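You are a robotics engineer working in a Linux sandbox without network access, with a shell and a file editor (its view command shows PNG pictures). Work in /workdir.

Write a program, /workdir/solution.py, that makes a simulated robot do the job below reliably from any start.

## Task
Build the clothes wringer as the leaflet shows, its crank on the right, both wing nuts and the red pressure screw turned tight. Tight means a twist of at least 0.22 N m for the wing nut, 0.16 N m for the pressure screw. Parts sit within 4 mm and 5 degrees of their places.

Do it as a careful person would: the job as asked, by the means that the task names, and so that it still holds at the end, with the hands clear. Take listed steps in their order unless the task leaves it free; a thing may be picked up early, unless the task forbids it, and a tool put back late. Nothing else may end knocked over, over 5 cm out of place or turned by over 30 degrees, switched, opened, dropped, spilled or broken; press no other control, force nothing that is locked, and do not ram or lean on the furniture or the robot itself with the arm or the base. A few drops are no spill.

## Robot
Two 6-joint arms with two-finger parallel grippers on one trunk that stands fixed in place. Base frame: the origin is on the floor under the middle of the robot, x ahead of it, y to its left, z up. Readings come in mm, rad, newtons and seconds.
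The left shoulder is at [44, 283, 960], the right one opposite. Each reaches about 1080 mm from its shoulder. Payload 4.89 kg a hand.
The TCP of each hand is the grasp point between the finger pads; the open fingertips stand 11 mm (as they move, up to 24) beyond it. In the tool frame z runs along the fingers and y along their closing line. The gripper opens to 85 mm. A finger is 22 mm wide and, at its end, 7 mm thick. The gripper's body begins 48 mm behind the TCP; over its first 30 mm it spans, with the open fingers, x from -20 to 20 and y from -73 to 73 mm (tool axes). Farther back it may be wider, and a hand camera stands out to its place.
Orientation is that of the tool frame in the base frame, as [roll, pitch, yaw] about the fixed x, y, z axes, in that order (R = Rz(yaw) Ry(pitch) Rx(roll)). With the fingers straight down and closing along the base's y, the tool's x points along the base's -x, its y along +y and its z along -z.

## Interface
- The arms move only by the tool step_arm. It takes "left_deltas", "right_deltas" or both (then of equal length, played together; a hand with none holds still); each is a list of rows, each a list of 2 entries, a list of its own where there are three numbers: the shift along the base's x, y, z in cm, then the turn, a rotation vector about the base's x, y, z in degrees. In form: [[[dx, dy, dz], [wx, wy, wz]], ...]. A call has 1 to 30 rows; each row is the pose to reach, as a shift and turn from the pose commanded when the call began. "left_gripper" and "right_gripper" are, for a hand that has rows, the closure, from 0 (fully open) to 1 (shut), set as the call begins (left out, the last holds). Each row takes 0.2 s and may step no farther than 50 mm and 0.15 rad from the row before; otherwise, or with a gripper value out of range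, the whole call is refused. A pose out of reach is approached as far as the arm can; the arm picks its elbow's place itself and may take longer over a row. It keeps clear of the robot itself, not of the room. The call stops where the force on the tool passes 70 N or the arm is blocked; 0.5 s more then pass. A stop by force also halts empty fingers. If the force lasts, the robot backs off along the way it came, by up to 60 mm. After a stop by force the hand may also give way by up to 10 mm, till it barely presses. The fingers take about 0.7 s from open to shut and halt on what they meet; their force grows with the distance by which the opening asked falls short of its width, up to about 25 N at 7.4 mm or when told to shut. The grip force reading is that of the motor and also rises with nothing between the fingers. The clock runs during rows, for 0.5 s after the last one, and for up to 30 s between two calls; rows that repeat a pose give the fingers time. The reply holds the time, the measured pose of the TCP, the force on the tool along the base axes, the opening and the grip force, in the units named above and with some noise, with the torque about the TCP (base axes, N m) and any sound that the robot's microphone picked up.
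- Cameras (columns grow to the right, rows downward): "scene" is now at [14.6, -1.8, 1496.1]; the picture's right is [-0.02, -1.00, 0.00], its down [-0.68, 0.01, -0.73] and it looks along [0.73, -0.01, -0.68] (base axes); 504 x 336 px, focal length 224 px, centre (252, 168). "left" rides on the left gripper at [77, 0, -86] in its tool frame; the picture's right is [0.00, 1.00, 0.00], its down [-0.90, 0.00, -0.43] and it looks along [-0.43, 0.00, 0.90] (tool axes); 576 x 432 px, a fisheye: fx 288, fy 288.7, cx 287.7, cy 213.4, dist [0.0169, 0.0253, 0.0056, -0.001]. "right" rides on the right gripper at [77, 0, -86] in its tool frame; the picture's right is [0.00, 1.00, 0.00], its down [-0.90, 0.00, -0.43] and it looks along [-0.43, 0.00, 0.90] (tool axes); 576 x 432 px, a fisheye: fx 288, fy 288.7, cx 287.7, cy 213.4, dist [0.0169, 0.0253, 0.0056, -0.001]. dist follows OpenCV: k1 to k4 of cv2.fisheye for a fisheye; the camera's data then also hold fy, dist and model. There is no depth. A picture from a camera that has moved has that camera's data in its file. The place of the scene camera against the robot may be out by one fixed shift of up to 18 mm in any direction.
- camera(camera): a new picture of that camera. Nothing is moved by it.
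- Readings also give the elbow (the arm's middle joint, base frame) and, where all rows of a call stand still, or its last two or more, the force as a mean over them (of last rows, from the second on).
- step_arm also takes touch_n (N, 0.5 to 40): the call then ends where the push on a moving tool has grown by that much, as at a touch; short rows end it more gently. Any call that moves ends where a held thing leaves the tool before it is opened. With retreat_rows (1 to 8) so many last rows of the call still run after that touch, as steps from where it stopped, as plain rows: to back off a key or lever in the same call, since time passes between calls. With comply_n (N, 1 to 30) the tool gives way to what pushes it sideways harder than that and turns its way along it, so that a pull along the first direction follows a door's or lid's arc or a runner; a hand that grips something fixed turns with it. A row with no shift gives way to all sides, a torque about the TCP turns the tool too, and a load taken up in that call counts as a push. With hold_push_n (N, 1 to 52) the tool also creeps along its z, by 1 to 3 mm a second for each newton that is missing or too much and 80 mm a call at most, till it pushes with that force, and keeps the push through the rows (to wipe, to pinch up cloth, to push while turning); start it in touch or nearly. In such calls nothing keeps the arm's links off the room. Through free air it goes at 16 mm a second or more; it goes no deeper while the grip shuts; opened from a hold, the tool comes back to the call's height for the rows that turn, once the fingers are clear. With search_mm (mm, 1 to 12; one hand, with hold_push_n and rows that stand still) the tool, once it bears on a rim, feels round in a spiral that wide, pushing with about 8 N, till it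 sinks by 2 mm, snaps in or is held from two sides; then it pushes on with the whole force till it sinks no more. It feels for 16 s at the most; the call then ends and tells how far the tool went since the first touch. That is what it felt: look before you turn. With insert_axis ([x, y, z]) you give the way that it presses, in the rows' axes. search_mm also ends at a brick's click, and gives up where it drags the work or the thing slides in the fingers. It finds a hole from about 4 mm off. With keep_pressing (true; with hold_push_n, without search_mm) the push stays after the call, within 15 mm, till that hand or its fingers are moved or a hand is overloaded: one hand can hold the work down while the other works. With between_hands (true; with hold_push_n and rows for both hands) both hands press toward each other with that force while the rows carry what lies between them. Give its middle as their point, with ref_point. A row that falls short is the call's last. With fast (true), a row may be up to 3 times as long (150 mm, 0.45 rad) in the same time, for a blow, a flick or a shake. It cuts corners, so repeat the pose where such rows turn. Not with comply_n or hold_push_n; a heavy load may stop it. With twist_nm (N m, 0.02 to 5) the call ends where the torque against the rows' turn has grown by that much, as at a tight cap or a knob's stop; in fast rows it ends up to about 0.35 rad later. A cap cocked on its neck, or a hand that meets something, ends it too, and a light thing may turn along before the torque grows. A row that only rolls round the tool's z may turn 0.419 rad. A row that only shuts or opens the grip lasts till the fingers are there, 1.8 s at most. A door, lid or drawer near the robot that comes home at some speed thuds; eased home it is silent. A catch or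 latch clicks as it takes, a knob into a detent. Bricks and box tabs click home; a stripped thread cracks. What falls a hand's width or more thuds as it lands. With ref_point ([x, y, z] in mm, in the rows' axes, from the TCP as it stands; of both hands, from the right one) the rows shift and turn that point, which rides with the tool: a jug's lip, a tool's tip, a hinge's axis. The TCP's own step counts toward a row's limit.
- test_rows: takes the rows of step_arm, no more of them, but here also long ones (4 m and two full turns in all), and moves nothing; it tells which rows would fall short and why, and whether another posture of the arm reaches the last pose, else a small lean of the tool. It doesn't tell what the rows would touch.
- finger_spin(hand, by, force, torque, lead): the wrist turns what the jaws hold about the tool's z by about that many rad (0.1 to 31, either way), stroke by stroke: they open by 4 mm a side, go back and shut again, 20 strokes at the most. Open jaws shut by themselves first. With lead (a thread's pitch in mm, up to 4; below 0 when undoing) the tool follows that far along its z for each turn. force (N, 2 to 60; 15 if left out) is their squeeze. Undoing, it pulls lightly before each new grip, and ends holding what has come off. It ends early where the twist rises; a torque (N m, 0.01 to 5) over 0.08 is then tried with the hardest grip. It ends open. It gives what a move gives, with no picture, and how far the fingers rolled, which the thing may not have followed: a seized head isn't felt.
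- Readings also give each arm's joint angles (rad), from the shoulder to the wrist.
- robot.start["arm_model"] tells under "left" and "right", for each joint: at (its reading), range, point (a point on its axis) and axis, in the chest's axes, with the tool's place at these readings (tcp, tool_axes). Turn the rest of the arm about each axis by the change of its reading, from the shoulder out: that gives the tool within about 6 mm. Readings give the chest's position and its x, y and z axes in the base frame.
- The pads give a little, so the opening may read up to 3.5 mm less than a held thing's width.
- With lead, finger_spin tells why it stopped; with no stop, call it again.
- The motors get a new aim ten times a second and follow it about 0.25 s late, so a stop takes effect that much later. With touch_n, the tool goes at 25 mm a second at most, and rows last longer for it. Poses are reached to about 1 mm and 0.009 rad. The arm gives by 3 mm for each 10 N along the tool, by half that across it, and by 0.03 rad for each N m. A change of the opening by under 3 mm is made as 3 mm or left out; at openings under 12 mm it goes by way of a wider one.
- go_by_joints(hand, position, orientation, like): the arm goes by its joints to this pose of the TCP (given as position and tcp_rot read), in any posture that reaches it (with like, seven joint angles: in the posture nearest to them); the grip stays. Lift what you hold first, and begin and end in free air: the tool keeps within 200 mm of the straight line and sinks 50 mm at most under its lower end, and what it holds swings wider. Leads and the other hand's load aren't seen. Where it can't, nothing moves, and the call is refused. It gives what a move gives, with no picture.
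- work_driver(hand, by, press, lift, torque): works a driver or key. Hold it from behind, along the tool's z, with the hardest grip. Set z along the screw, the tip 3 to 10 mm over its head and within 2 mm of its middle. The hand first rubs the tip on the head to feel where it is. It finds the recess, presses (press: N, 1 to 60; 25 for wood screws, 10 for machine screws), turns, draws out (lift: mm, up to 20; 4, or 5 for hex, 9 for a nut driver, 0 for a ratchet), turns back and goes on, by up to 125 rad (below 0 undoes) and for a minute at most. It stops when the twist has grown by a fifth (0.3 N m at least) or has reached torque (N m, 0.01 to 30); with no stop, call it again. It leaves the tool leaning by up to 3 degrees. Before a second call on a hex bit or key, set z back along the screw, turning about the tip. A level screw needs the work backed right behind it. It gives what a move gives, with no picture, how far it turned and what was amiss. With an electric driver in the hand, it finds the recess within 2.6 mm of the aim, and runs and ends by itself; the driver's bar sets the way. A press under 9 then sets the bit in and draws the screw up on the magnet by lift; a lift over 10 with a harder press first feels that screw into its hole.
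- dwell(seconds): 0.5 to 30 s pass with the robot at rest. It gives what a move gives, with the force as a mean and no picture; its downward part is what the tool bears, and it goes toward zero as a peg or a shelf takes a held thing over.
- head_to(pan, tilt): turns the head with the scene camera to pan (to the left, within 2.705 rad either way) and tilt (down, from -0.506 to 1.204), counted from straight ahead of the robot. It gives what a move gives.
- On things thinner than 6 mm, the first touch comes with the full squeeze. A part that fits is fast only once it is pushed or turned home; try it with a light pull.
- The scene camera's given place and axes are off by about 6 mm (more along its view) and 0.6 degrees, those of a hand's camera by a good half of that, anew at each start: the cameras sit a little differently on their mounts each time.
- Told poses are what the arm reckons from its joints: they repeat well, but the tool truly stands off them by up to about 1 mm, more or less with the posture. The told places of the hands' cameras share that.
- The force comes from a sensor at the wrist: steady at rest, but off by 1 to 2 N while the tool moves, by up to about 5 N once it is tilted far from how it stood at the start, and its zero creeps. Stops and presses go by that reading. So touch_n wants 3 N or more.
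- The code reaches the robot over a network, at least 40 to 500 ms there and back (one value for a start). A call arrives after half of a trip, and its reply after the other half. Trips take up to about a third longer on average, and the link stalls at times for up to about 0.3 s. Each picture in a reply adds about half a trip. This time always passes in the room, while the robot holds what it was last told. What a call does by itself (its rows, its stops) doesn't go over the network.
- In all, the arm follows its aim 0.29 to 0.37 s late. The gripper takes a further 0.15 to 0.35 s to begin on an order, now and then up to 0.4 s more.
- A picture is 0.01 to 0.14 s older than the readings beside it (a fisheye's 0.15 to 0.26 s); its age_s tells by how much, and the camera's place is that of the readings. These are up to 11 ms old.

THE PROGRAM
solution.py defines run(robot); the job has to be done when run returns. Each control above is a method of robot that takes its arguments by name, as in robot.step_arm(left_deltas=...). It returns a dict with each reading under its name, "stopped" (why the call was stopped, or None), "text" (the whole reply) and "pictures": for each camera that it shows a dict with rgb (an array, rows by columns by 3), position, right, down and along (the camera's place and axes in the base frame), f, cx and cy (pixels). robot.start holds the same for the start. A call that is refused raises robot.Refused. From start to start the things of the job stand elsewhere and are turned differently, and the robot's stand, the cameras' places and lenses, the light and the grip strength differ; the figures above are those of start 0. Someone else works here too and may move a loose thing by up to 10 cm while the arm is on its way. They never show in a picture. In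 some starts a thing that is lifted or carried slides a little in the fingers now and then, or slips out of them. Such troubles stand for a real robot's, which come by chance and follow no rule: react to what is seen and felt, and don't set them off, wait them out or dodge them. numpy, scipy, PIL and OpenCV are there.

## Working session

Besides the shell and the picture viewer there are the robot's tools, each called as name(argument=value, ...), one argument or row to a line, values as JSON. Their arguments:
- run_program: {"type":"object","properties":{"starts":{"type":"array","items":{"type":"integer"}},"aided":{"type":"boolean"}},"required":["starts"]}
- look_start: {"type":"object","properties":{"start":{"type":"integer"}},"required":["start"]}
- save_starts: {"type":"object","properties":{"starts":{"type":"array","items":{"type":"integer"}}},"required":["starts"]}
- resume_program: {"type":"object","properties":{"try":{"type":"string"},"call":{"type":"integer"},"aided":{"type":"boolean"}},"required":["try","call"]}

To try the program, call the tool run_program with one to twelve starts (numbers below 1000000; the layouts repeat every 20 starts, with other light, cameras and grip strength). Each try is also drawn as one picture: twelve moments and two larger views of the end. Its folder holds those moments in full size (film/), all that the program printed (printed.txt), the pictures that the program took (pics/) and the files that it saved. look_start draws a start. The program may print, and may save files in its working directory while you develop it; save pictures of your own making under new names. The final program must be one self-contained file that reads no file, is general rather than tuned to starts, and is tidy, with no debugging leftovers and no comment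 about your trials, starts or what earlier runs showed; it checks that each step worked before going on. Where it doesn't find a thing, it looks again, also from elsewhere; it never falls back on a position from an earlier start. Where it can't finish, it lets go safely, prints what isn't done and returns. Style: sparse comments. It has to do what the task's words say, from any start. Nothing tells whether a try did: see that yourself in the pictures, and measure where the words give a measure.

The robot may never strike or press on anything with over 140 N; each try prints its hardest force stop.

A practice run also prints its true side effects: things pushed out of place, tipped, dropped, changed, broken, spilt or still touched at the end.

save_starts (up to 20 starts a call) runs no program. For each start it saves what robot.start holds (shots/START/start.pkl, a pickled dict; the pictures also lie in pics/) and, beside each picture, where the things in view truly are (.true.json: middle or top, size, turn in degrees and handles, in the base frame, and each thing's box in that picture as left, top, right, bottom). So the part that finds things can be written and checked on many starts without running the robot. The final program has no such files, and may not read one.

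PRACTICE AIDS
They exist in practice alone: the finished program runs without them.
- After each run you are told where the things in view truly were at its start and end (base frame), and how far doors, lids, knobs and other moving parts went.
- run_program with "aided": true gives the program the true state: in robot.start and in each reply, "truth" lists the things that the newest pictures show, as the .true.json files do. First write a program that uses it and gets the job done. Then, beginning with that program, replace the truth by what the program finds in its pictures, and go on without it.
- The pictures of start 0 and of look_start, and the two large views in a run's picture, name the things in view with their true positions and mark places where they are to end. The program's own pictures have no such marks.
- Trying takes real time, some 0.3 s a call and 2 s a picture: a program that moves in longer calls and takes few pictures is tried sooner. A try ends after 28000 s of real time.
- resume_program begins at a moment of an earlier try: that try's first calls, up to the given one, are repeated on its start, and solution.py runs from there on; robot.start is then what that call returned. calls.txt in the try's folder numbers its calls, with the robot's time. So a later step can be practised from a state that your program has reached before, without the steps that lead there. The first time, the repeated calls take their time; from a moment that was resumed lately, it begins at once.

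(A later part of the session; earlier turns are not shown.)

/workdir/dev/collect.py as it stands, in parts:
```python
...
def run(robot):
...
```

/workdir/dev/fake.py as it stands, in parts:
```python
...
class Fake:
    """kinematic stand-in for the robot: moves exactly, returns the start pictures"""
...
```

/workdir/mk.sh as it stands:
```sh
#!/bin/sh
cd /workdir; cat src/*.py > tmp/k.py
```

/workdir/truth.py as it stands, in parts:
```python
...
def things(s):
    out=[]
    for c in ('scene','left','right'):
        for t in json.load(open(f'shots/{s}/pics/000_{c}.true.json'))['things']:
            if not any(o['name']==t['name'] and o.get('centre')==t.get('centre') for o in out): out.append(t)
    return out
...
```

```bash
cd /workdir && sed -i "s#f'shots/#f'/workdir/shots/#" truth.py && ./mk.sh && cat tmp/k.py dev/collect.py > solution.py && cd tmp && export OMP_NUM_THREADS=1 OPENBLAS_NUM_THREADS=1 && cat > dry.py <<'E'
import sys,time
sys.path[:0]=['/workdir','/workdir/dev']
import solution as K, fake
for n in map(int,sys.argv[1:]):
    r=fake.Fake(n,K); t=time.time(); K.run(r); print(n,r.t,time.time()-t)
E
python3 dry.py 5 2; cat ../tool.py ../dev/dv.py ../dev/m1.py; ls ../pics ../start0/pics
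```

```text
left [-148.84  346.24  300.25] 0.1777088240000001
left [-357.61  245.55  118.25] 0.29980457299999985
left [-50.14 354.44 151.82] 0.23492251200000003
left [-201.75  404.75  280.93] 0.22567458399999984
left [-32.05 220.04 359.93] 0.2647673639999999
right [-176.67 -310.75  300.92] 0.17950276799999987
right [-256.62  -45.39  262.99] 0.23963997500000023
right [-28.3  -64.05 398.61] 0.20738204799999993
right [ -22.86 -434.97  281.85] 0.21733185700000002
right [-190.36  -34.79  359.79] 0.21995479899999992
5 95.79999999999997 5.207844257354736
left [-93.15 276.04 318.55] 0.18894347499999942
left [-253.34   50.1   262.95] 0.27853773600000054
left [116.07 262.9  292.59] 0.2838115599999993
left [-201.83  404.75  281.39] 0.27549884
left [-188.42   34.03  360.23] 0.28658543999999964
right [-157.71 -344.32  300.75] 0.20508713999999983
right [-330.08 -215.69  179.76] 0.36910616399999974
right [ 113.24 -263.6   292.33] 0.252507134
right [-117.3  -435.87  280.72] 0.2469945900000008
right [-308.71 -146.97  366.07] 0.3132507999999987
2 103.19999999999995 7.30056095123291
import numpy as np,cv2,pickle,glob
def ld(f):
    r=pickle.load(open(f,'rb')); return list(r['pictures'].values())[0]
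def proj(c,P):
    P=np.asarray(P,float)-c['position']; x=P@c['right']; y=P@c['down']; z=P@c['along']
    if 'dist' not in c: return np.stack([c['cx']+c['f']*x/z,c['cy']+c['f']*y/z],-1)
    r=np.hypot(x,y)+1e-12; t=np.arctan2(r,z); k=c['dist']; t2=t*t
    d=t*(1+t2*(k[0]+t2*(k[1]+t2*(k[2]+t2*k[3]))))/r
    return np.stack([c['cx']+c['f']*x*d,c['cy']+c['fy']*y*d],-1)
def ray(c,uv):
    uv=np.asarray(uv,float); x=(uv[...,0]-c['cx'])/c['f']; y=(uv[...,1]-c['cy'])/c.get('fy',c['f'])
    if 'dist' in c:
        d=np.hypot(x,y)+1e-12; t=d.copy(); k=c['dist']
        for _ in range(8):
            t2=t*t; t=d/(1+t2*(k[0]+t2*(k[1]+t2*(k[2]+t2*k[3]))))
        x,y,z=x*np.sin(t)/d,y*np.sin(t)/d,np.cos(t)
    else: z=np.ones_like(x)
    v=x[...,None]*c['right']+y[...,None]*c['down']+z[...,None]*c['along']
    return v/np.linalg.norm(v,axis=-1,keepdims=True)
def plane(c,o,u,v,ru,rv_,res):
    a=np.arange(ru[0],ru[1],res*np.sign(ru[1]-ru[0])); b=np.arange(rv_[0],rv_[1],res*np.sign(rv_[1]-rv_[0]))
    P=np.array(o,float)+a[None,:,None]*np.array(u,float)+b[:,None,None]*np.array(v,float)
    m=proj(c,P).astype(np.float32)
    return cv2.remap(c['rgb'][...,::-1].copy(),m[...,0],m[...,1],cv2.INTER_CUBIC)
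def grid(ims,n):
    h=max(i.shape[0] for i in ims); w=max(i.shape[1] for i in ims)
    ims=[cv2.copyMakeBorder(i,0,h-i.shape[0]+2,0,w-i.shape[1]+2,cv2.BORDER_CONSTANT) for i in ims]
    while len(ims)%n: ims.append(ims[0]*0)
    return np.vstack([np.hstack(ims[i:i+n]) for i in range(0,len(ims),n)])
def view(c,at,half,px=600,up=(0,0,1)):
    """virtual pinhole view at a point, +-half mm there"""
    at=np.array(at,float); d=at-c['position']; d/=np.linalg.norm(d)
    up=np.array(up,float)
    if abs(d@up)>0.97: up=np.array([1.,0,0])
    u=np.cross(d,up); u/=np.linalg.norm(u); v=np.cross(d,u)
    h=half if np.ndim(half) else (half,half)
    return plane(c,at,u,v,(-h[0],h[0]),(-h[1],h[1]),2*max(h)/px)
def gam(im,g=0.7): return (255*(im/255.)**g).astype(np.uint8)
def gridded(c,o,u,v,ru,rv_,res,step=10,g=0.7):
    im=gam(plane(c,o,u,v,ru,rv_,res),g); ov=im.copy()
    for a in np.arange(np.ceil(min(ru)/step)*step,max(ru),step):
        x=int(round(abs(a-ru[0])/res)); cv2.line(ov,(x,0),(x,im.shape[0]),(0,0,255) if a==0 else (255,255,255),1); cv2.putText(im,'%g'%a,(x+1,11),0,0.35,(0,255,255),1); cv2.putText(ov,'%g'%a,(x+1,11),0,0.35,(0,255,255),1)
    for a in np.arange(np.ceil(min(rv_)/step)*step,max(rv_),step):
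        y=int(round(abs(a-rv_[0])/res)); cv2.line(ov,(0,y),(im.shape[1],y),(0,0,255) if a==0 else (255,255,255),1); cv2.putText(im,'%g'%a,(1,y-1),0,0.35,(0,255,255),1); cv2.putText(ov,'%g'%a,(1,y-1),0,0.35,(0,255,255),1)
    return cv2.addWeighted(im,0.7,ov,0.3,0)
import sys,pickle; sys.path[:0]=['/workdir/tmp','/workdir/dev','/workdir']
from k import *
import tool
np.set_printoptions(precision=2,suppress=True,linewidth=160)
def Z(d): return turn(EZ,d)
def Y(d): return turn(EY,d)
def X(d): return turn(EX,d)
def cam(v):
    c=dict(position=v.eye,right=v.T[:3,0],down=v.T[:3,1],along=v.T[:3,2],f=v.focal[0],fy=v.focal[1],cx=v.centre[0],cy=v.centre[1],rgb=v.rgb)
    if v.lens is not None: c['dist']=v.lens
    return c
def overlay(v,items,px=400,others=(),pad=12,g=0.7,dots=True):
    """crop round the first item, with model edges"""
    uv=v.project(place(items[0][1],items[0][0].corners))
    lo=np.maximum(uv.min(0)-pad,0).astype(int); hi=np.minimum(uv.max(0)+pad,v.size).astype(int)
    if (hi-lo).min()<4: return np.zeros((10,10,3),np.uint8)
    s=px/(hi-lo).max()
    im=tool.gam(cv2.resize(v.rgb[lo[1]:hi[1],lo[0]:hi[0],::-1],None,fx=s,fy=s,interpolation=cv2.INTER_CUBIC),g)
    for sh,T in items if dots else []:
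        i,P,uv,n=v.edges_of(sh,T,[o for o in list(items)+list(others) if o[1] is not T])
        for p in (uv-lo+0.5)*s-0.5: cv2.circle(im,tuple(np.round(p*16).astype(int)),14,(255,0,255),-1,cv2.LINE_AA,4)
    return im
from dv import *; from shapes import *; from gr import *
def load(f,mount=None):
    r=pickle.load(open(f,'rb')); h=list(r['pictures'])[0]; q=r['reading']
    bl=[(hand_shape(q[k+'_gripper_width']),pose(q[k+'_position'],Rotation.from_euler('xyz',q[k+'_tcp_rot']).as_matrix())) for k in ('left','right')]
    v=View(r['pictures'][h],h,np.eye(4) if mount is None else mount[h],bl); v.hands=dict(zip(('left','right'),[b[1] for b in bl])); v.q=q
    return v
def tune(name,keys,sets,rounds=2,steps=(1.0,0.4),verbose=True):
    """sets: list of (T, views, others); coordinate ascent on edge score"""
    def score(**k):
        sh=make(name,**k); tot=0;n=0
        for T,views,others in sets:
            for v in views:
                i,P,uv,nn=v.edges_of(sh,T,others); g=v.edge_strength(uv,nn); w=sh.shares[i]; tot+=(w*g/(g+12)).sum(); n+=w.sum()
        return tot-0.2*n
    for st in steps:
        for k in keys:
            x=DIM[name][k]; xs=x+st*np.arange(-2,3); s=np.array([score(**{k:a}) for a in xs])
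            j=s.argmax()
            if 0<j<4: DIM[name][k]=round(xs[j]+st*0.5*(s[j-1]-s[j+1])/(s[j-1]-2*s[j]+s[j+1]),2)
            else: DIM[name][k]=round(xs[j],2)
    if verbose: print(name,{k:float(v) for k,v in DIM[name].items()})
if __name__=='__main__':
    import time
    D9='runs/005_start9/'
    vs=[load(D9+n+'.pkl') for n in 'f0 f1 f2 f3 f4 f5 f6 f7 g0 g1 g2 g3 l4 l5 r0 r1'.split()]
    b=Body(make('frame'),shift(789,12,749),(3,3,1,0.002,0.002,0.02)); M={'left':np.eye(4),'right':np.eye(4)}
    for it in range(4):
        for v in vs: v.T=v.told@M[v.name]
        t=time.time(); m=fit([b],vs,reaches=(8,5,3,2) if it==0 else (3,2,1.5),mounts=True); M={k:M[k]@m[k] for k in M}
        print(time.time()-t,difference(b.T,np.eye(4)),b.support,{k:difference(M[k],np.eye(4))*[1,1,1,57,57,57] for k in M})
        if it<3: tune('frame',list(DIM['frame']),[(b.T,vs,[])],steps=(1.0,) if it<2 else (0.4,)); b.shape=make('frame')
    for v in vs: print(difference(inv(M[v.name])@inv(v.told)@v.T,np.eye(4))*[1,1,1,57,57,57])
    pickle.dump((M,b.T,DIM),open('tmp/m1.pkl','wb'))
    cv2.imwrite('tmp/a.png',tool.grid([overlay(vs[i],[(b.shape,b.T)],600) for i in (0,5,7,2,9,11)],3))
../pics:

../start0/pics:
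000_left.json
000_left.png
000_right.json
000_right.png
000_scene.json
000_scene.png
```

View /workdir/start0/pics/000_scene.png

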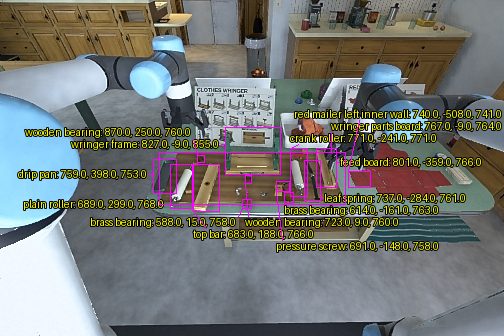

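run_program(
  starts=[0,1,2,3,4,5,6,7,8,9,10,11],
  aided=true,
)

```text
start 0: the program ran to its end; ended at 107 s after 55 calls; force stops 0; side effects: none; picture: runs/011_start0/film.png
truly, at the start (base frame, mm): wringer frame middle [827.0, -9.0, 855.0], turned -90.0 degrees; drip pan middle [759.0, 398.0, 753.0], turned 0.0 degrees; wooden bearing middle [870.0, 250.0, 760.0], turned -57.0 degrees; brass bearing middle [614.0, -161.0, 763.0], turned -123.0 degrees; wooden bearing middle [723.0, 9.0, 760.0], turned 97.0 degrees; brass bearing middle [588.0, 15.0, 758.0], turned -113.0 degrees; crank roller middle [771.0, -241.0, 771.0], turned 0.0 degrees; plain roller middle [689.0, 299.0, 768.0], turned 172.0 degrees; leaf spring middle [737.0, -284.0, 761.0], turned 0.0 degrees; top bar middle [683.0, 188.0, 766.0], turned -7.0 degrees; feed board middle [801.0, -359.0, 766.0], turned -4.0 degrees; wing nut middle [658.0, 53.0, 755.0], turned -17.0 degrees; wing nut middle [640.0, -62.0, 755.0], turned 125.0 degrees; pressure screw middle [691.0, -148.0, 758.0], turned -145.0 degrees; wringer parts board middle [767.0, -9.0, 764.0], turned -90.0 degrees; red mailer left inner wall middle [740.0, -508.0, 741.0], turned to 0.0 degrees (shut 90.0, open 0.0)
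truly, at the end (base frame, mm): wringer frame middle [827.0, -9.0, 855.0], turned -90.0 degrees; drip pan middle [759.0, 398.0, 753.0], turned 0.0 degrees; wooden bearing middle [870.0, 250.0, 760.0], turned -57.0 degrees; brass bearing middle [620.0, -163.0, 763.0], turned -118.0 degrees; wooden bearing middle [723.0, 9.0, 760.0], turned 97.0 degrees; brass bearing middle [588.0, 15.0, 758.0], turned -113.0 degrees; crank roller middle [767.0, -197.0, 792.0], turned 0.0 degrees; plain roller middle [689.0, 302.0, 768.0], turned 172.0 degrees; leaf spring middle [737.0, -284.0, 761.0], turned 0.0 degrees; top bar middle [683.0, 188.0, 766.0], turned -7.0 degrees; feed board middle [801.0, -359.0, 766.0], turned -4.0 degrees; wing nut middle [658.0, 53.0, 755.0], turned -17.0 degrees; wing nut middle [640.0, -62.0, 755.0], turned 125.0 degrees; pressure screw middle [690.0, -149.0, 758.0], turned -145.0 degrees; wringer parts board middle [767.0, -9.0, 764.0], turned -90.0 degrees; leaflet middle [1090.0, 80.0, 873.0], turned -94.0 degrees
truly, parts that move: red mailer left inner wall turns from 90 (shut) to 0 (open) degrees: 0 at the start, 0 to 0 on the way, 0 at the end; red mailer left front ear turns from 90 (shut) to 0 (open) degrees: -0 at the start, -0 to -0 on the way, -0 at the end; red mailer left wall top turns from 90 (shut) to 0 (open) degrees: 0 at the start, 0 to 0 on the way, 0 at the end
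left [-172.4  312.9  300.2] 0.22513365399999996
left [-92.3 142.1 262.8] 0.40345290999999994
left [115.2 262.8 292. ] 0.27812681399999994
left [-278.3  342.9  281.5] 0.246242984
left [-56.8 132.2 399.5] 0.30308031299999993
right [ -70.6 -303.2  317.8] 0.22589686900000006
right [-238.5 -143.   263.2] 0.2754714960000002
right [  84.7 -214.   344.9] 0.262416306
right [-204.6 -404.5  281.8] 0.2769452499999998
right [ -56.6 -132.5  399.2] 0.3491293289999997

start 1: the program ran to its end; ended at 116 s after 56 calls; force stops 0; side effects: none; picture: runs/011_start1/film.png
truly, at the start (base frame, mm): wringer frame middle [932.0, 14.0, 855.0], turned -89.0 degrees; drip pan middle [756.0, 376.0, 756.0], turned -175.0 degrees; wooden bearing middle [810.0, 151.0, 760.0], turned 9.0 degrees; brass bearing middle [806.0, -94.0, 763.0], turned 85.0 degrees; wooden bearing middle [832.0, 27.0, 760.0], turned 168.0 degrees; brass bearing middle [679.0, -25.0, 753.0], turned -165.0 degrees; crank roller middle [879.0, -219.0, 771.0], turned 1.0 degrees; plain roller middle [844.0, 287.0, 771.0], turned 1.0 degrees; leaf spring middle [845.0, -262.0, 761.0], turned 1.0 degrees; top bar middle [839.0, 208.0, 766.0], turned 1.0 degrees; feed board middle [846.0, -337.0, 766.0], turned 1.0 degrees; wing nut middle [722.0, 92.0, 755.0], turned 112.0 degrees; wing nut middle [783.0, -37.0, 755.0], turned 84.0 degrees; pressure screw middle [728.0, -140.0, 758.0], turned 18.0 degrees; red mailer left inner wall middle [840.0, -458.0, 741.0], turned to 0.0 degrees (shut 90.0, open 0.0); red mailer left front ear middle [755.0, -541.0, 741.0], turned to -0.0 degrees (shut 90.0, open 0.0)
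truly, at the end (base frame, mm): wringer frame middle [920.0, 2.0, 855.0], turned -90.0 degrees; drip pan middle [752.0, 368.0, 756.0], turned -176.0 degrees; wooden bearing middle [801.0, 142.0, 760.0], turned 8.0 degrees; brass bearing middle [792.0, -103.0, 763.0], turned 83.0 degrees; wooden bearing middle [820.0, 18.0, 760.0], turned 167.0 degrees; brass bearing middle [679.0, -25.0, 753.0], turned -165.0 degrees; crank roller middle [858.0, -230.0, 774.0], turned 0.0 degrees; plain roller middle [837.0, 277.0, 771.0], turned 0.0 degrees; leaf spring middle [828.0, -272.0, 761.0], turned 0.0 degrees; top bar middle [831.0, 198.0, 766.0], turned 0.0 degrees; feed board middle [827.0, -347.0, 766.0], turned 0.0 degrees; wing nut middle [711.0, 85.0, 755.0], turned 111.0 degrees; wing nut middle [770.0, -45.0, 755.0], turned 83.0 degrees; pressure screw middle [712.0, -148.0, 758.0], turned 16.0 degrees; wringer parts board middle [859.0, 2.0, 764.0], turned -90.0 degrees; leaflet middle [1207.0, 163.0, 873.0], turned -89.0 degrees
truly, parts that move: red mailer left inner wall turns from 90 (shut) to 0 (open) degrees: 0 at the start, 0 to 0 on the way, 0 at the end; red mailer left front ear turns from 90 (shut) to 0 (open) degrees: -0 at the start, -0 to -0 on the way, -0 at the end; red mailer left wall top turns from 90 (shut) to 0 (open) degrees: 0 at the start, 0 to 0 on the way, 0 at the end
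left [-184.   272.9  299.5] 0.265239542
left [-94.4 139.  262.7] 0.280078837
left [ 38.5 290.9 291.5] 0.2503825689999999
left [-281.8  341.5  280.6] 0.252285981
left [-57.4 131.4 398.7] 0.2520528470000001
right [-164.6 -313.5  296.7] 0.19046007499999984
right [ -91.9 -143.8  258. ] 0.25483465800000005
right [  41.6 -288.   289.2] 0.2512397449999999
right [-271.2 -342.3  277.5] 0.2494086689999997
right [ -53.9 -131.4  395. ] 0.2703833139999996

start 2: the program ran to its end; ended at 115 s after 55 calls; force stops 0; side effects: none; picture: runs/011_start2/film.png
truly, at the start (base frame, mm): wringer frame middle [785.0, 92.0, 855.0], turned -91.0 degrees; drip pan middle [706.0, 445.0, 756.0], turned -1.0 degrees; wooden bearing middle [547.0, 230.0, 755.0], turned -145.0 degrees; brass bearing middle [686.0, 138.0, 763.0], turned 167.0 degrees; wooden bearing middle [603.0, 174.0, 760.0], turned -96.0 degrees; brass bearing middle [611.0, 57.0, 763.0], turned -173.0 degrees; crank roller middle [726.0, -139.0, 771.0], turned -1.0 degrees; plain roller middle [705.0, 367.0, 771.0], turned -1.0 degrees; leaf spring middle [691.0, -182.0, 761.0], turned -1.0 degrees; top bar middle [699.0, 288.0, 766.0], turned -1.0 degrees; feed board middle [672.0, -300.0, 761.0], turned 13.0 degrees; wing nut middle [623.0, 117.0, 755.0], turned 66.0 degrees; wing nut middle [545.0, 64.0, 747.0], turned 35.0 degrees; pressure screw middle [669.0, 36.0, 758.0], turned 63.0 degrees; red mailer left inner wall middle [690.0, -408.0, 741.0], turned to 0.0 degrees (shut 90.0, open 0.0); red mailer left wall top middle [690.0, -443.0, 741.0], turned to 0.0 degrees (shut 90.0, open 0.0)
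truly, at the end (base frame, mm): wringer frame middle [785.0, 92.0, 855.0], turned -91.0 degrees; drip pan middle [706.0, 445.0, 756.0], turned -1.0 degrees; wooden bearing middle [547.0, 230.0, 755.0], turned -145.0 degrees; brass bearing middle [686.0, 138.0, 763.0], turned 167.0 degrees; wooden bearing middle [603.0, 174.0, 760.0], turned -96.0 degrees; brass bearing middle [611.0, 57.0, 763.0], turned -173.0 degrees; crank roller middle [726.0, -139.0, 771.0], turned -1.0 degrees; plain roller middle [705.0, 367.0, 771.0], turned -1.0 degrees; leaf spring middle [691.0, -182.0, 761.0], turned -1.0 degrees; top bar middle [702.0, 288.0, 766.0], turned -1.0 degrees; feed board middle [672.0, -300.0, 761.0], turned 13.0 degrees; wing nut middle [623.0, 117.0, 755.0], turned 66.0 degrees; wing nut middle [545.0, 64.0, 747.0], turned 35.0 degrees; pressure screw middle [669.0, 35.0, 758.0], turned 63.0 degrees; wringer parts board middle [725.0, 93.0, 764.0], turned -91.0 degrees; red mailer left front ear middle [605.0, -491.0, 741.0], turned to -0.0 degrees (shut 90.0, open 0.0)
truly, parts that move: red mailer left inner wall turns from 90 (shut) to 0 (open) degrees: 0 at the start, 0 to 0 on the way, 0 at the end; red mailer left wall top turns from 90 (shut) to 0 (open) degrees: 0 at the start, 0 to 0 on the way, 0 at the end; red mailer left front ear turns from 90 (shut) to 0 (open) degrees: -0 at the start, -0 to -0 on the way, -0 at the end
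left [-93.3 276.1 318.1] 0.206346547
left [-254.1   50.6  262.5] 0.34930007799999996
left [115.9 262.8 291.9] 0.280139296
left [-201.2  405.2  281.5] 0.290022942
left [-189.6   33.7  358.9] 0.2907783839999998
right [-157.6 -344.1  300.3] 0.21481773399999993
right [-330.3 -215.6  179.9] 0.3763627999999999
right [ 114.8 -262.8  292.3] 0.33146024799999996
right [-117.3 -435.7  281.5] 0.27024644500000017
right [-309.1 -146.5  365. ] 0.38293256100000006

start 3: the program ran to its end; ended at 108 s after 55 calls; force stops 0; side effects: none; picture: runs/011_start3/film.png
truly, at the start (base frame, mm): wringer frame middle [835.0, 40.0, 855.0], turned -90.0 degrees; drip pan middle [783.0, 425.0, 756.0], turned -19.0 degrees; wooden bearing middle [591.0, 211.0, 751.0], turned -110.0 degrees; brass bearing middle [711.0, -90.0, 763.0], turned 77.0 degrees; wooden bearing middle [711.0, -26.0, 760.0], turned 72.0 degrees; brass bearing middle [660.0, 151.0, 763.0], turned 142.0 degrees; crank roller middle [779.0, -192.0, 771.0], turned 0.0 degrees; plain roller middle [750.0, 314.0, 771.0], turned 0.0 degrees; leaf spring middle [745.0, -235.0, 761.0], turned 0.0 degrees; top bar middle [816.0, 231.0, 766.0], turned 1.0 degrees; feed board middle [704.0, -330.0, 766.0], turned -158.0 degrees; wing nut middle [730.0, 84.0, 755.0], turned -122.0 degrees; wing nut middle [674.0, 40.0, 755.0], turned -80.0 degrees; pressure screw middle [624.0, -110.0, 758.0], turned 13.0 degrees; red mailer left inner wall middle [740.0, -458.0, 741.0], turned to 0.0 degrees (shut 90.0, open 0.0); red mailer left wall top middle [740.0, -493.0, 741.0], turned to 0.0 degrees (shut 90.0, open 0.0)
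truly, at the end (base frame, mm): wringer frame middle [835.0, 40.0, 855.0], turned -90.0 degrees; drip pan middle [783.0, 425.0, 756.0], turned -19.0 degrees; wooden bearing middle [591.0, 211.0, 751.0], turned -110.0 degrees; brass bearing middle [711.0, -90.0, 763.0], turned 77.0 degrees; wooden bearing middle [711.0, -26.0, 760.0], turned 72.0 degrees; brass bearing middle [707.0, 204.0, 763.0], turned 91.0 degrees; crank roller middle [779.0, -193.0, 771.0], turned 0.0 degrees; plain roller middle [750.0, 314.0, 771.0], turned 0.0 degrees; leaf spring middle [745.0, -235.0, 761.0], turned 0.0 degrees; top bar middle [817.0, 231.0, 766.0], turned -6.0 degrees; feed board middle [704.0, -330.0, 766.0], turned -158.0 degrees; wing nut middle [730.0, 84.0, 755.0], turned -122.0 degrees; wing nut middle [674.0, 40.0, 755.0], turned -80.0 degrees; pressure screw middle [625.0, -110.0, 758.0], turned 13.0 degrees; wringer parts board middle [775.0, 40.0, 764.0], turned -90.0 degrees; red mailer left front ear middle [655.0, -541.0, 741.0], turned to -0.0 degrees (shut 90.0, open 0.0)
truly, parts that move: red mailer left inner wall turns from 90 (shut) to 0 (open) degrees: 0 at the start, 0 to 0 on the way, 0 at the end; red mailer left wall top turns from 90 (shut) to 0 (open) degrees: 0 at the start, 0 to 0 on the way, 0 at the end; red mailer left front ear turns from 90 (shut) to 0 (open) degrees: -0 at the start, -0 to -0 on the way, -0 at the end
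left [-179.7  275.3  299.5] 0.22748736800000002
left [-91.8 141.3 262.5] 0.3007453779999999
left [113.5 264.2 291.8] 0.2832819850000001
left [-278.   342.   280.5] 0.2508649150000002
left [-57.1 131.1 399.4] 0.28586745800000024
right [ -69.8 -303.3  317.9] 0.19673135799999963
right [-286.8 -184.1  230.3] 0.29456309
right [  85.8 -214.1  346.3] 0.2721684999999998
right [  96.5 -448.3  202.4] 0.25496931000000034
right [ -93.8 -198.6  360.3] 0.2803807270000003

start 4: the program ran to its end; ended at 111 s after 55 calls; force stops 0; side effects: none; picture: runs/011_start4/film.png
truly, at the start (base frame, mm): wringer frame middle [947.0, -58.0, 855.0], turned -90.0 degrees; drip pan middle [861.0, 294.0, 756.0], turned 0.0 degrees; wooden bearing middle [789.0, 40.0, 760.0], turned -159.0 degrees; brass bearing middle [815.0, -213.0, 763.0], turned 0.0 degrees; wooden bearing middle [786.0, -119.0, 760.0], turned 52.0 degrees; brass bearing middle [838.0, -100.0, 763.0], turned 75.0 degrees; crank roller middle [892.0, -289.0, 771.0], turned 0.0 degrees; plain roller middle [861.0, 216.0, 771.0], turned 0.0 degrees; leaf spring middle [858.0, -333.0, 761.0], turned 0.0 degrees; top bar middle [887.0, 139.0, 766.0], turned 174.0 degrees; feed board middle [926.0, -440.0, 764.0], turned 168.0 degrees; wing nut middle [714.0, -12.0, 748.0], turned 164.0 degrees; wing nut middle [711.0, -80.0, 748.0], turned -24.0 degrees; pressure screw middle [695.0, -166.0, 749.0], turned 60.0 degrees
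truly, at the end (base frame, mm): wringer frame middle [947.0, -58.0, 855.0], turned -90.0 degrees; drip pan middle [861.0, 294.0, 756.0], turned 0.0 degrees; wooden bearing middle [789.0, 40.0, 760.0], turned -159.0 degrees; brass bearing middle [815.0, -213.0, 763.0], turned 0.0 degrees; wooden bearing middle [786.0, -119.0, 760.0], turned 52.0 degrees; brass bearing middle [838.0, -100.0, 763.0], turned 75.0 degrees; crank roller middle [892.0, -289.0, 771.0], turned 0.0 degrees; plain roller middle [861.0, 216.0, 771.0], turned 0.0 degrees; leaf spring middle [858.0, -333.0, 761.0], turned 0.0 degrees; top bar middle [887.0, 139.0, 766.0], turned 174.0 degrees; feed board middle [926.0, -440.0, 764.0], turned 168.0 degrees; wing nut middle [714.0, -12.0, 748.0], turned 164.0 degrees; wing nut middle [711.0, -80.0, 748.0], turned -24.0 degrees; pressure screw middle [695.0, -166.0, 749.0], turned 60.0 degrees; wringer parts board middle [887.0, -58.0, 764.0], turned -90.0 degrees; leaflet middle [1181.0, -2.0, 873.0], turned -93.0 degrees
truly, parts that move: red mailer left inner wall turns from 90 (shut) to 0 (open) degrees: 0 at the start, 0 to 0 on the way, 0 at the end; red mailer left wall top turns from 90 (shut) to 0 (open) degrees: 0 at the start, 0 to 0 on the way, 0 at the end
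left [-173.7  312.9  299.3] 0.186380522
left [-117.6  162.7  262.7] 0.2829087750000001
left [ 39.2 290.8 292.2] 0.24836302700000012
left [-373.3  276.   202.5] 0.2472536409999999
left [-95.5 197.6 359.4] 0.26692246399999986
right [-172.1 -312.4  300.9] 0.19398603399999992
right [-260.6  -80.4  263.1] 0.2806797080000001
right [  40.4 -291.4  291.7] 0.279948836
right [-203.9 -403.3  282.6] 0.255602004
right [-105.6  -72.5  399.8] 0.2816436549999999

start 5: the program ran to its end; ended at 116 s after 55 calls; force stops 0; side effects: none; picture: runs/011_start5/film.png
truly, at the start (base frame, mm): wringer frame middle [985.0, -140.0, 855.0], turned -91.0 degrees; drip pan middle [890.0, 215.0, 756.0], turned -5.0 degrees; wooden bearing middle [847.0, -52.0, 760.0], turned 106.0 degrees; brass bearing middle [765.0, -40.0, 763.0], turned 65.0 degrees; wooden bearing middle [848.0, -240.0, 760.0], turned -161.0 degrees; brass bearing middle [776.0, -292.0, 763.0], turned 0.0 degrees; crank roller middle [923.0, -370.0, 771.0], turned -1.0 degrees; plain roller middle [907.0, 136.0, 771.0], turned -1.0 degrees; leaf spring middle [888.0, -412.0, 761.0], turned -1.0 degrees; top bar middle [847.0, 77.0, 766.0], turned 1.0 degrees; feed board middle [891.0, -508.0, 766.0], turned 172.0 degrees; wing nut middle [804.0, -175.0, 759.0], turned -1.0 degrees; pressure screw middle [749.0, -213.0, 753.0], turned -1.0 degrees
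truly, at the end (base frame, mm): wringer frame middle [985.0, -140.0, 855.0], turned -91.0 degrees; drip pan middle [890.0, 215.0, 756.0], turned -5.0 degrees; wooden bearing middle [847.0, -52.0, 760.0], turned 106.0 degrees; brass bearing middle [765.0, -40.0, 763.0], turned 65.0 degrees; wooden bearing middle [848.0, -240.0, 760.0], turned -161.0 degrees; brass bearing middle [732.0, -283.0, 753.0], turned 180.0 degrees; crank roller middle [923.0, -370.0, 771.0], turned -1.0 degrees; plain roller middle [907.0, 136.0, 771.0], turned -1.0 degrees; leaf spring middle [888.0, -412.0, 761.0], turned -1.0 degrees; top bar middle [847.0, 77.0, 766.0], turned 2.0 degrees; feed board middle [891.0, -508.0, 766.0], turned 172.0 degrees; wing nut middle [857.0, -133.0, 755.0], turned -1.0 degrees; wing nut middle [804.0, -175.0, 759.0], turned -1.0 degrees; pressure screw middle [749.0, -213.0, 753.0], turned -1.0 degrees; wringer parts board middle [925.0, -138.0, 764.0], turned -91.0 degrees
truly, parts that move: red mailer left inner wall turns from 90 (shut) to 0 (open) degrees: 0 at the start, 0 to 0 on the way, 0 at the end; red mailer left wall top turns from 90 (shut) to 0 (open) degrees: 0 at the start, 0 to 0 on the way, 0 at the end
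left [-149.6  346.4  300.2] 0.200722081
left [-358.   246.2  117.6] 0.29686665899999987
left [-51.3 354.9 151.1] 0.298047588
left [-202.5  404.6  281.9] 0.24695914600000002
left [-32.3 219.7 359.8] 0.28342365999999997
right [-176.5 -311.7  301. ] 0.18866370799999976
right [-256.   -44.3  262.5] 0.242708398
right [-27.4 -65.9 398.4] 0.22375615899999968
right [ -21.4 -436.6  281.7] 0.2055729770000001
right [-188.6  -34.4  360.1] 0.19989946699999983

start 6: the program ran to its end; ended at 122 s after 55 calls; force stops 0; side effects: none; picture: runs/011_start6/film.png
truly, at the start (base frame, mm): wringer frame middle [841.0, -11.0, 855.0], turned -89.0 degrees; drip pan middle [753.0, 373.0, 756.0], turned -20.0 degrees; wooden bearing middle [664.0, 75.0, 760.0], turned -133.0 degrees; brass bearing middle [629.0, -121.0, 763.0], turned -52.0 degrees; wooden bearing middle [700.0, 20.0, 760.0], turned 10.0 degrees; brass bearing middle [592.0, 79.0, 754.0], turned -120.0 degrees; crank roller middle [788.0, -243.0, 771.0], turned 1.0 degrees; plain roller middle [753.0, 262.0, 771.0], turned 1.0 degrees; leaf spring middle [754.0, -287.0, 761.0], turned 1.0 degrees; top bar middle [749.0, 183.0, 766.0], turned 1.0 degrees; feed board middle [755.0, -362.0, 766.0], turned 1.0 degrees; wing nut middle [610.0, 4.0, 748.0], turned 132.0 degrees; wing nut middle [734.0, -66.0, 755.0], turned -105.0 degrees; pressure screw middle [670.0, -165.0, 758.0], turned -20.0 degrees; wringer parts board middle [781.0, -11.0, 764.0], turned -89.0 degrees; red mailer left inner wall middle [740.0, -508.0, 741.0], turned to 0.0 degrees (shut 90.0, open 0.0)
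truly, at the end (base frame, mm): wringer frame middle [841.0, -11.0, 855.0], turned -89.0 degrees; drip pan middle [753.0, 373.0, 756.0], turned -20.0 degrees; wooden bearing middle [665.0, 74.0, 760.0], turned -134.0 degrees; brass bearing middle [629.0, -121.0, 763.0], turned -52.0 degrees; wooden bearing middle [700.0, 20.0, 760.0], turned 10.0 degrees; brass bearing middle [592.0, 79.0, 754.0], turned -120.0 degrees; crank roller middle [788.0, -243.0, 771.0], turned 1.0 degrees; plain roller middle [753.0, 262.0, 771.0], turned 1.0 degrees; leaf spring middle [754.0, -287.0, 761.0], turned 1.0 degrees; top bar middle [749.0, 183.0, 766.0], turned 1.0 degrees; feed board middle [755.0, -362.0, 766.0], turned 1.0 degrees; wing nut middle [610.0, 4.0, 748.0], turned 132.0 degrees; wing nut middle [734.0, -66.0, 755.0], turned -105.0 degrees; pressure screw middle [671.0, -166.0, 758.0], turned -20.0 degrees; wringer parts board middle [781.0, -11.0, 764.0], turned -89.0 degrees; red mailer left front ear middle [655.0, -591.0, 741.0], turned to -0.0 degrees (shut 90.0, open 0.0)
truly, parts that move: red mailer left inner wall turns from 90 (shut) to 0 (open) degrees: 0 at the start, 0 to 0 on the way, 0 at the end; red mailer left wall top turns from 90 (shut) to 0 (open) degrees: 0 at the start, 0 to 0 on the way, 0 at the end; red mailer left front ear turns from 90 (shut) to 0 (open) degrees: -0 at the start, -0 to -0 on the way, -0 at the end
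left [-178.2  310.9  299.6] 0.24790564799999992
left [-93.4 139.1 262.2] 0.350339932
left [112.6 262.5 293.2] 0.2532526129999999
left [-280.8  340.4  281. ] 0.27345535200000026
left [-56.7 131.5 399.7] 0.3802454799999997
right [ -64.5 -303.9  318.4] 0.21881913899999983
right [-236.4 -143.8  262.8] 0.30757465800000006
right [  79.8 -129.6  381.6] 0.265676864
right [  75.4 -404.9  281. ] 0.25095072000000007
right [ -55.3 -131.9  400.4] 0.27150627500000013

start 7: the program ran to its end; ended at 122 s after 56 calls; force stops 0; side effects: none; picture: runs/011_start7/film.png
truly, at the start (base frame, mm): wringer frame middle [931.0, 113.0, 855.0], turned -91.0 degrees; drip pan middle [833.0, 491.0, 756.0], turned 169.0 degrees; wooden bearing middle [707.0, -35.0, 760.0], turned -128.0 degrees; brass bearing middle [753.0, -32.0, 763.0], turned 92.0 degrees; wooden bearing middle [719.0, 203.0, 760.0], turned 152.0 degrees; brass bearing middle [785.0, 185.0, 763.0], turned -132.0 degrees; crank roller middle [872.0, -118.0, 771.0], turned -1.0 degrees; plain roller middle [850.0, 388.0, 771.0], turned -1.0 degrees; leaf spring middle [837.0, -161.0, 761.0], turned -1.0 degrees; top bar middle [844.0, 309.0, 766.0], turned -1.0 degrees; feed board middle [836.0, -236.0, 766.0], turned -1.0 degrees; wing nut middle [801.0, 134.0, 755.0], turned -75.0 degrees; wing nut middle [700.0, 86.0, 750.0], turned -103.0 degrees; pressure screw middle [752.0, 54.0, 758.0], turned 86.0 degrees; wringer parts board middle [871.0, 114.0, 764.0], turned -91.0 degrees
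truly, at the end (base frame, mm): wringer frame middle [931.0, 113.0, 855.0], turned -91.0 degrees; drip pan middle [833.0, 491.0, 756.0], turned 169.0 degrees; wooden bearing middle [707.0, -35.0, 760.0], turned -128.0 degrees; brass bearing middle [753.0, -32.0, 763.0], turned 92.0 degrees; wooden bearing middle [719.0, 203.0, 760.0], turned 152.0 degrees; brass bearing middle [785.0, 185.0, 763.0], turned -132.0 degrees; crank roller middle [872.0, -118.0, 771.0], turned -1.0 degrees; plain roller middle [850.0, 388.0, 771.0], turned -1.0 degrees; leaf spring middle [837.0, -161.0, 761.0], turned -1.0 degrees; top bar middle [844.0, 309.0, 766.0], turned -1.0 degrees; feed board middle [836.0, -236.0, 766.0], turned -1.0 degrees; wing nut middle [801.0, 134.0, 755.0], turned -75.0 degrees; wing nut middle [700.0, 86.0, 750.0], turned -103.0 degrees; pressure screw middle [752.0, 53.0, 758.0], turned 86.0 degrees; wringer parts board middle [871.0, 114.0, 764.0], turned -91.0 degrees; red mailer left front ear middle [755.0, -491.0, 741.0], turned to -0.0 degrees (shut 90.0, open 0.0)
truly, parts that move: red mailer left inner wall turns from 90 (shut) to 0 (open) degrees: 0 at the start, 0 to 0 on the way, 0 at the end; red mailer left front ear turns from 90 (shut) to 0 (open) degrees: -0 at the start, -0 to -0 on the way, -0 at the end; red mailer left wall top turns from 90 (shut) to 0 (open) degrees: 0 at the start, 0 to 0 on the way, 0 at the end
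left [-175.1  277.   299.3] 0.18789553800000003
left [-253.5   51.5  262.9] 0.303700718
left [ 41.4 289.9 292.1] 0.2581488630000002
left [-275.8  343.7  279.9] 0.23679559099999992
left [-188.8   33.9  359.9] 0.256363645
right [-176.4 -311.7  301.1] 0.20197199799999987
right [  -1.2 -215.5  180. ] 0.31937219400000005
right [-226.4 -254.2  152.5] 0.2866582860000002
right [-117.3 -436.2  281.3] 0.257583173
right [  32.8 -221.6  360.3] 0.2876125840000001

start 8: the program ran to its end; ended at 124 s after 55 calls; force stops 0; side effects: none; picture: runs/011_start8/film.png
truly, at the start (base frame, mm): wringer frame middle [948.0, 54.0, 855.0], turned -90.0 degrees; drip pan middle [927.0, 426.0, 756.0], turned 24.0 degrees; wooden bearing middle [760.0, 173.0, 760.0], turned -44.0 degrees; brass bearing middle [695.0, 18.0, 754.0], turned 74.0 degrees; wooden bearing middle [841.0, 151.0, 760.0], turned -19.0 degrees; brass bearing middle [691.0, 94.0, 754.0], turned -135.0 degrees; crank roller middle [893.0, -177.0, 771.0], turned 0.0 degrees; plain roller middle [863.0, 328.0, 771.0], turned 0.0 degrees; leaf spring middle [858.0, -221.0, 761.0], turned 0.0 degrees; top bar middle [858.0, 249.0, 766.0], turned 0.0 degrees; feed board middle [885.0, -304.0, 766.0], turned -168.0 degrees; wing nut middle [768.0, 74.0, 759.0], turned 0.0 degrees; wing nut middle [820.0, 24.0, 755.0], turned -4.0 degrees; pressure screw middle [737.0, -41.0, 758.0], turned 158.0 degrees
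truly, at the end (base frame, mm): wringer frame middle [948.0, 54.0, 855.0], turned -90.0 degrees; drip pan middle [927.0, 426.0, 756.0], turned 24.0 degrees; wooden bearing middle [762.0, 175.0, 760.0], turned -44.0 degrees; brass bearing middle [695.0, 18.0, 754.0], turned 74.0 degrees; wooden bearing middle [841.0, 151.0, 760.0], turned -19.0 degrees; brass bearing middle [695.0, 91.0, 754.0], turned -145.0 degrees; crank roller middle [893.0, -177.0, 771.0], turned 0.0 degrees; plain roller middle [863.0, 328.0, 771.0], turned 0.0 degrees; leaf spring middle [858.0, -221.0, 761.0], turned 0.0 degrees; top bar middle [858.0, 249.0, 766.0], turned 0.0 degrees; feed board middle [885.0, -304.0, 766.0], turned -168.0 degrees; wing nut middle [768.0, 74.0, 759.0], turned 0.0 degrees; wing nut middle [820.0, 24.0, 755.0], turned -4.0 degrees; pressure screw middle [737.0, -41.0, 758.0], turned 158.0 degrees; wringer parts board middle [888.0, 54.0, 764.0], turned -90.0 degrees; leaflet middle [1193.0, 167.0, 873.0], turned -91.0 degrees
truly, parts that move: red mailer left front ear turns from 90 (shut) to 0 (open) degrees: -0 at the start, -0 to -0 on the way, -0 at the end; red mailer left inner wall turns from 90 (shut) to 0 (open) degrees: 0 at the start, 0 to 0 on the way, 0 at the end; red mailer left wall top turns from 90 (shut) to 0 (open) degrees: 0 at the start, 0 to 0 on the way, 0 at the end
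left [-173.3  312.5  299.7] 0.2139671999999999
left [-316.2  135.9  228.2] 0.30982830299999997
left [ 40.5 289.8 292.6] 0.297626269
left [-204.9  404.7  281.1] 0.24234185099999994
left [-106.7   72.4  399.1] 0.27851623299999995
right [-172.3 -313.1  300.6] 0.1834382210000003
right [-116.6 -163.7  263.8] 0.3102964189999997
right [  40.6 -291.   292.4] 0.2477608870000001
right [-372.4 -277.9  202.5] 0.22664119500000002
right [ -94.4 -198.3  360.5] 0.26731020699999997

start 9: the program ran to its end; ended at 102 s after 55 calls; force stops 0; side effects: none; picture: runs/011_start9/film.png
truly, at the start (base frame, mm): wringer frame middle [789.0, 12.0, 855.0], turned -90.0 degrees; drip pan middle [785.0, 361.0, 756.0], turned 5.0 degrees; wooden bearing middle [659.0, -41.0, 760.0], turned -142.0 degrees; brass bearing middle [616.0, 83.0, 763.0], turned 32.0 degrees; wooden bearing middle [596.0, 132.0, 760.0], turned -30.0 degrees; brass bearing middle [542.0, -113.0, 754.0], turned -78.0 degrees; crank roller middle [733.0, -219.0, 771.0], turned 0.0 degrees; plain roller middle [704.0, 286.0, 771.0], turned 0.0 degrees; leaf spring middle [699.0, -263.0, 761.0], turned 0.0 degrees; top bar middle [703.0, 223.0, 766.0], turned -177.0 degrees; feed board middle [643.0, -325.0, 766.0], turned 4.0 degrees; wing nut middle [571.0, 39.0, 755.0], turned -101.0 degrees; wing nut middle [577.0, -59.0, 755.0], turned -11.0 degrees; pressure screw middle [609.0, -98.0, 780.0], turned 0.0 degrees; red mailer left inner wall middle [690.0, -458.0, 741.0], turned to 0.0 degrees (shut 90.0, open 0.0); wringer parts board middle [729.0, 12.0, 764.0], turned -90.0 degrees
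truly, at the end (base frame, mm): wringer frame middle [789.0, 12.0, 855.0], turned -90.0 degrees; drip pan middle [785.0, 361.0, 756.0], turned 5.0 degrees; wooden bearing middle [659.0, -41.0, 760.0], turned -142.0 degrees; brass bearing middle [616.0, 83.0, 763.0], turned 32.0 degrees; wooden bearing middle [596.0, 132.0, 760.0], turned -30.0 degrees; brass bearing middle [542.0, -113.0, 754.0], turned -78.0 degrees; crank roller middle [733.0, -219.0, 771.0], turned 0.0 degrees; plain roller middle [704.0, 286.0, 771.0], turned 0.0 degrees; leaf spring middle [699.0, -263.0, 761.0], turned 0.0 degrees; top bar middle [703.0, 223.0, 766.0], turned -177.0 degrees; feed board middle [643.0, -325.0, 766.0], turned 4.0 degrees; wing nut middle [571.0, 39.0, 755.0], turned -101.0 degrees; wing nut middle [577.0, -59.0, 755.0], turned -11.0 degrees; pressure screw middle [608.0, -98.0, 780.0], turned 16.0 degrees; wringer parts board middle [729.0, 12.0, 764.0], turned -90.0 degrees; red mailer left front ear middle [605.0, -541.0, 741.0], turned to -0.0 degrees (shut 90.0, open 0.0)
truly, parts that move: red mailer left inner wall turns from 90 (shut) to 0 (open) degrees: 0 at the start, 0 to 0 on the way, 0 at the end; red mailer left front ear turns from 90 (shut) to 0 (open) degrees: -0 at the start, -0 to -0 on the way, -0 at the end; red mailer left wall top turns from 90 (shut) to 0 (open) degrees: 0 at the start, 0 to 0 on the way, 0 at the end
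left [-98.6 275.8 317.5] 0.20434195
left [-237.4  141.6  263.1] 0.313312445
left [115.  263.6 291.3] 0.303030114
left [-114.7  436.9  280.7] 0.2873021390000001
left [-56.8 131.9 399.9] 0.303134137
right [ -98.  -275.9  318.6] 0.24168996100000006
right [-288.1 -184.5  229.4] 0.38646270900000035
right [ 114.4 -264.   292.6] 0.27563139700000017
right [-115.5 -437.1  281.3] 0.2799770079999999
right [ -55.6 -133.7  400.2] 0.32374932499999964

start 10: the program ran to its end; ended at 121 s after 55 calls; force stops 0; side effects: none; picture: runs/011_start10/film.png
truly, at the start (base frame, mm): wringer frame middle [937.0, 105.0, 855.0], turned -89.0 degrees; drip pan middle [847.0, 456.0, 756.0], turned 1.0 degrees; wooden bearing middle [738.0, 241.0, 760.0], turned 38.0 degrees; brass bearing middle [791.0, 205.0, 763.0], turned 168.0 degrees; wooden bearing middle [782.0, 80.0, 760.0], turned 61.0 degrees; brass bearing middle [784.0, -46.0, 763.0], turned -34.0 degrees; crank roller middle [885.0, -127.0, 771.0], turned 1.0 degrees; plain roller middle [849.0, 378.0, 771.0], turned 1.0 degrees; leaf spring middle [851.0, -171.0, 761.0], turned 1.0 degrees; top bar middle [845.0, 299.0, 766.0], turned 1.0 degrees; feed board middle [821.0, -299.0, 761.0], turned -22.0 degrees; wing nut middle [690.0, 115.0, 747.0], turned 49.0 degrees; wing nut middle [697.0, 20.0, 746.0], turned -128.0 degrees; pressure screw middle [872.0, -53.0, 758.0], turned -177.0 degrees; wringer parts board middle [877.0, 104.0, 764.0], turned -89.0 degrees
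truly, at the end (base frame, mm): wringer frame middle [937.0, 105.0, 855.0], turned -89.0 degrees; drip pan middle [847.0, 456.0, 756.0], turned 1.0 degrees; wooden bearing middle [738.0, 241.0, 760.0], turned 38.0 degrees; brass bearing middle [791.0, 205.0, 763.0], turned 168.0 degrees; wooden bearing middle [782.0, 80.0, 760.0], turned 61.0 degrees; brass bearing middle [784.0, -46.0, 763.0], turned -34.0 degrees; crank roller middle [885.0, -127.0, 771.0], turned 1.0 degrees; plain roller middle [849.0, 378.0, 771.0], turned 1.0 degrees; leaf spring middle [851.0, -171.0, 761.0], turned 1.0 degrees; top bar middle [845.0, 299.0, 766.0], turned 1.0 degrees; feed board middle [821.0, -299.0, 761.0], turned -22.0 degrees; wing nut middle [690.0, 115.0, 747.0], turned 49.0 degrees; wing nut middle [697.0, 20.0, 746.0], turned -128.0 degrees; pressure screw middle [872.0, -53.0, 758.0], turned -177.0 degrees; wringer parts board middle [877.0, 104.0, 764.0], turned -89.0 degrees; leaflet middle [1182.0, 225.0, 873.0], turned -92.0 degrees
truly, parts that move: red mailer left inner wall turns from 90 (shut) to 0 (open) degrees: 0 at the start, 0 to 0 on the way, 0 at the end; red mailer left front ear turns from 90 (shut) to 0 (open) degrees: -0 at the start, -0 to -0 on the way, -0 at the end; red mailer left wall top turns from 90 (shut) to 0 (open) degrees: 0 at the start, 0 to 0 on the way, 0 at the end
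left [-183.6  273.3  300.5] 0.20133605099999996
left [-262.6   76.4  262.6] 0.2807697029999999
left [ 37.8 290.3 292.7] 0.25139316200000006
left [-280.7  340.7  281.7] 0.24546696200000007
left [-190.7   34.8  359.4] 0.2419466250000002
right [-167.4 -314.3  300.5] 0.21967529000000008
right [-357.3 -246.1  118.9] 0.31792975899999965
right [  42.3 -290.5  292.1] 0.2680123069999998
right [-221.7 -298.9  345.3] 0.23612528899999985
right [ -92.9 -198.3  359.7] 0.2675883459999997

start 11: the program ran to its end; ended at 117 s after 55 calls; force stops 0; side effects: none; picture: runs/011_start11/film.png
truly, at the start (base frame, mm): wringer frame middle [935.0, 40.0, 855.0], turned -90.0 degrees; drip pan middle [816.0, 403.0, 756.0], turned 173.0 degrees; wooden bearing middle [814.0, -47.0, 760.0], turned -39.0 degrees; brass bearing middle [833.0, 71.0, 763.0], turned 85.0 degrees; wooden bearing middle [717.0, 140.0, 760.0], turned 137.0 degrees; brass bearing middle [693.0, 13.0, 754.0], turned 103.0 degrees; crank roller middle [879.0, -192.0, 771.0], turned 0.0 degrees; plain roller middle [850.0, 314.0, 771.0], turned 0.0 degrees; leaf spring middle [845.0, -235.0, 761.0], turned 0.0 degrees; top bar middle [895.0, 242.0, 766.0], turned -2.0 degrees; feed board middle [861.0, -329.0, 766.0], turned 166.0 degrees; wing nut middle [721.0, 65.0, 755.0], turned 93.0 degrees; wing nut middle [750.0, -34.0, 755.0], turned 166.0 degrees; pressure screw middle [698.0, -111.0, 758.0], turned 84.0 degrees; wringer parts board middle [875.0, 40.0, 764.0], turned -90.0 degrees
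truly, at the end (base frame, mm): wringer frame middle [935.0, 40.0, 855.0], turned -90.0 degrees; drip pan middle [816.0, 403.0, 756.0], turned 173.0 degrees; wooden bearing middle [814.0, -47.0, 760.0], turned -39.0 degrees; brass bearing middle [833.0, 71.0, 763.0], turned 85.0 degrees; wooden bearing middle [724.0, 135.0, 760.0], turned 149.0 degrees; brass bearing middle [693.0, 13.0, 754.0], turned 103.0 degrees; crank roller middle [879.0, -192.0, 771.0], turned 0.0 degrees; plain roller middle [850.0, 314.0, 771.0], turned 0.0 degrees; leaf spring middle [845.0, -235.0, 761.0], turned 0.0 degrees; top bar middle [895.0, 242.0, 766.0], turned -2.0 degrees; feed board middle [861.0, -329.0, 766.0], turned 166.0 degrees; wing nut middle [721.0, 65.0, 755.0], turned 93.0 degrees; wing nut middle [750.0, -34.0, 755.0], turned 166.0 degrees; pressure screw middle [698.0, -112.0, 758.0], turned 84.0 degrees; wringer parts board middle [875.0, 40.0, 764.0], turned -90.0 degrees; red mailer left front ear middle [755.0, -541.0, 741.0], turned to -0.0 degrees (shut 90.0, open 0.0)
truly, parts that move: red mailer left front ear turns from 90 (shut) to 0 (open) degrees: -0 at the start, -0 to -0 on the way, -0 at the end; red mailer left inner wall turns from 90 (shut) to 0 (open) degrees: 0 at the start, 0 to 0 on the way, 0 at the end; red mailer left wall top turns from 90 (shut) to 0 (open) degrees: 0 at the start, 0 to 0 on the way, 0 at the end
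left [-172.1  312.5  300.9] 0.21201809299999996
left [-366.7  153.4  179.3] 0.28680736100000015
left [ 39.3 290.8 292.7] 0.2902113769999999
left [-183.2  124.4  387.8] 0.26402930699999994
left [-304.9  145.3  147. ] 0.2888424330000001
right [-174.2 -312.9  300.8] 0.2295408950000004
right [ -92.9 -141.1  262.7] 0.30096165100000016
right [  40.4 -290.7  293.6] 0.25926187
right [-280.1 -341.4  280.8] 0.2160401059999999
right [ -20.5 -145.3  400.2] 0.27913377699999975
```

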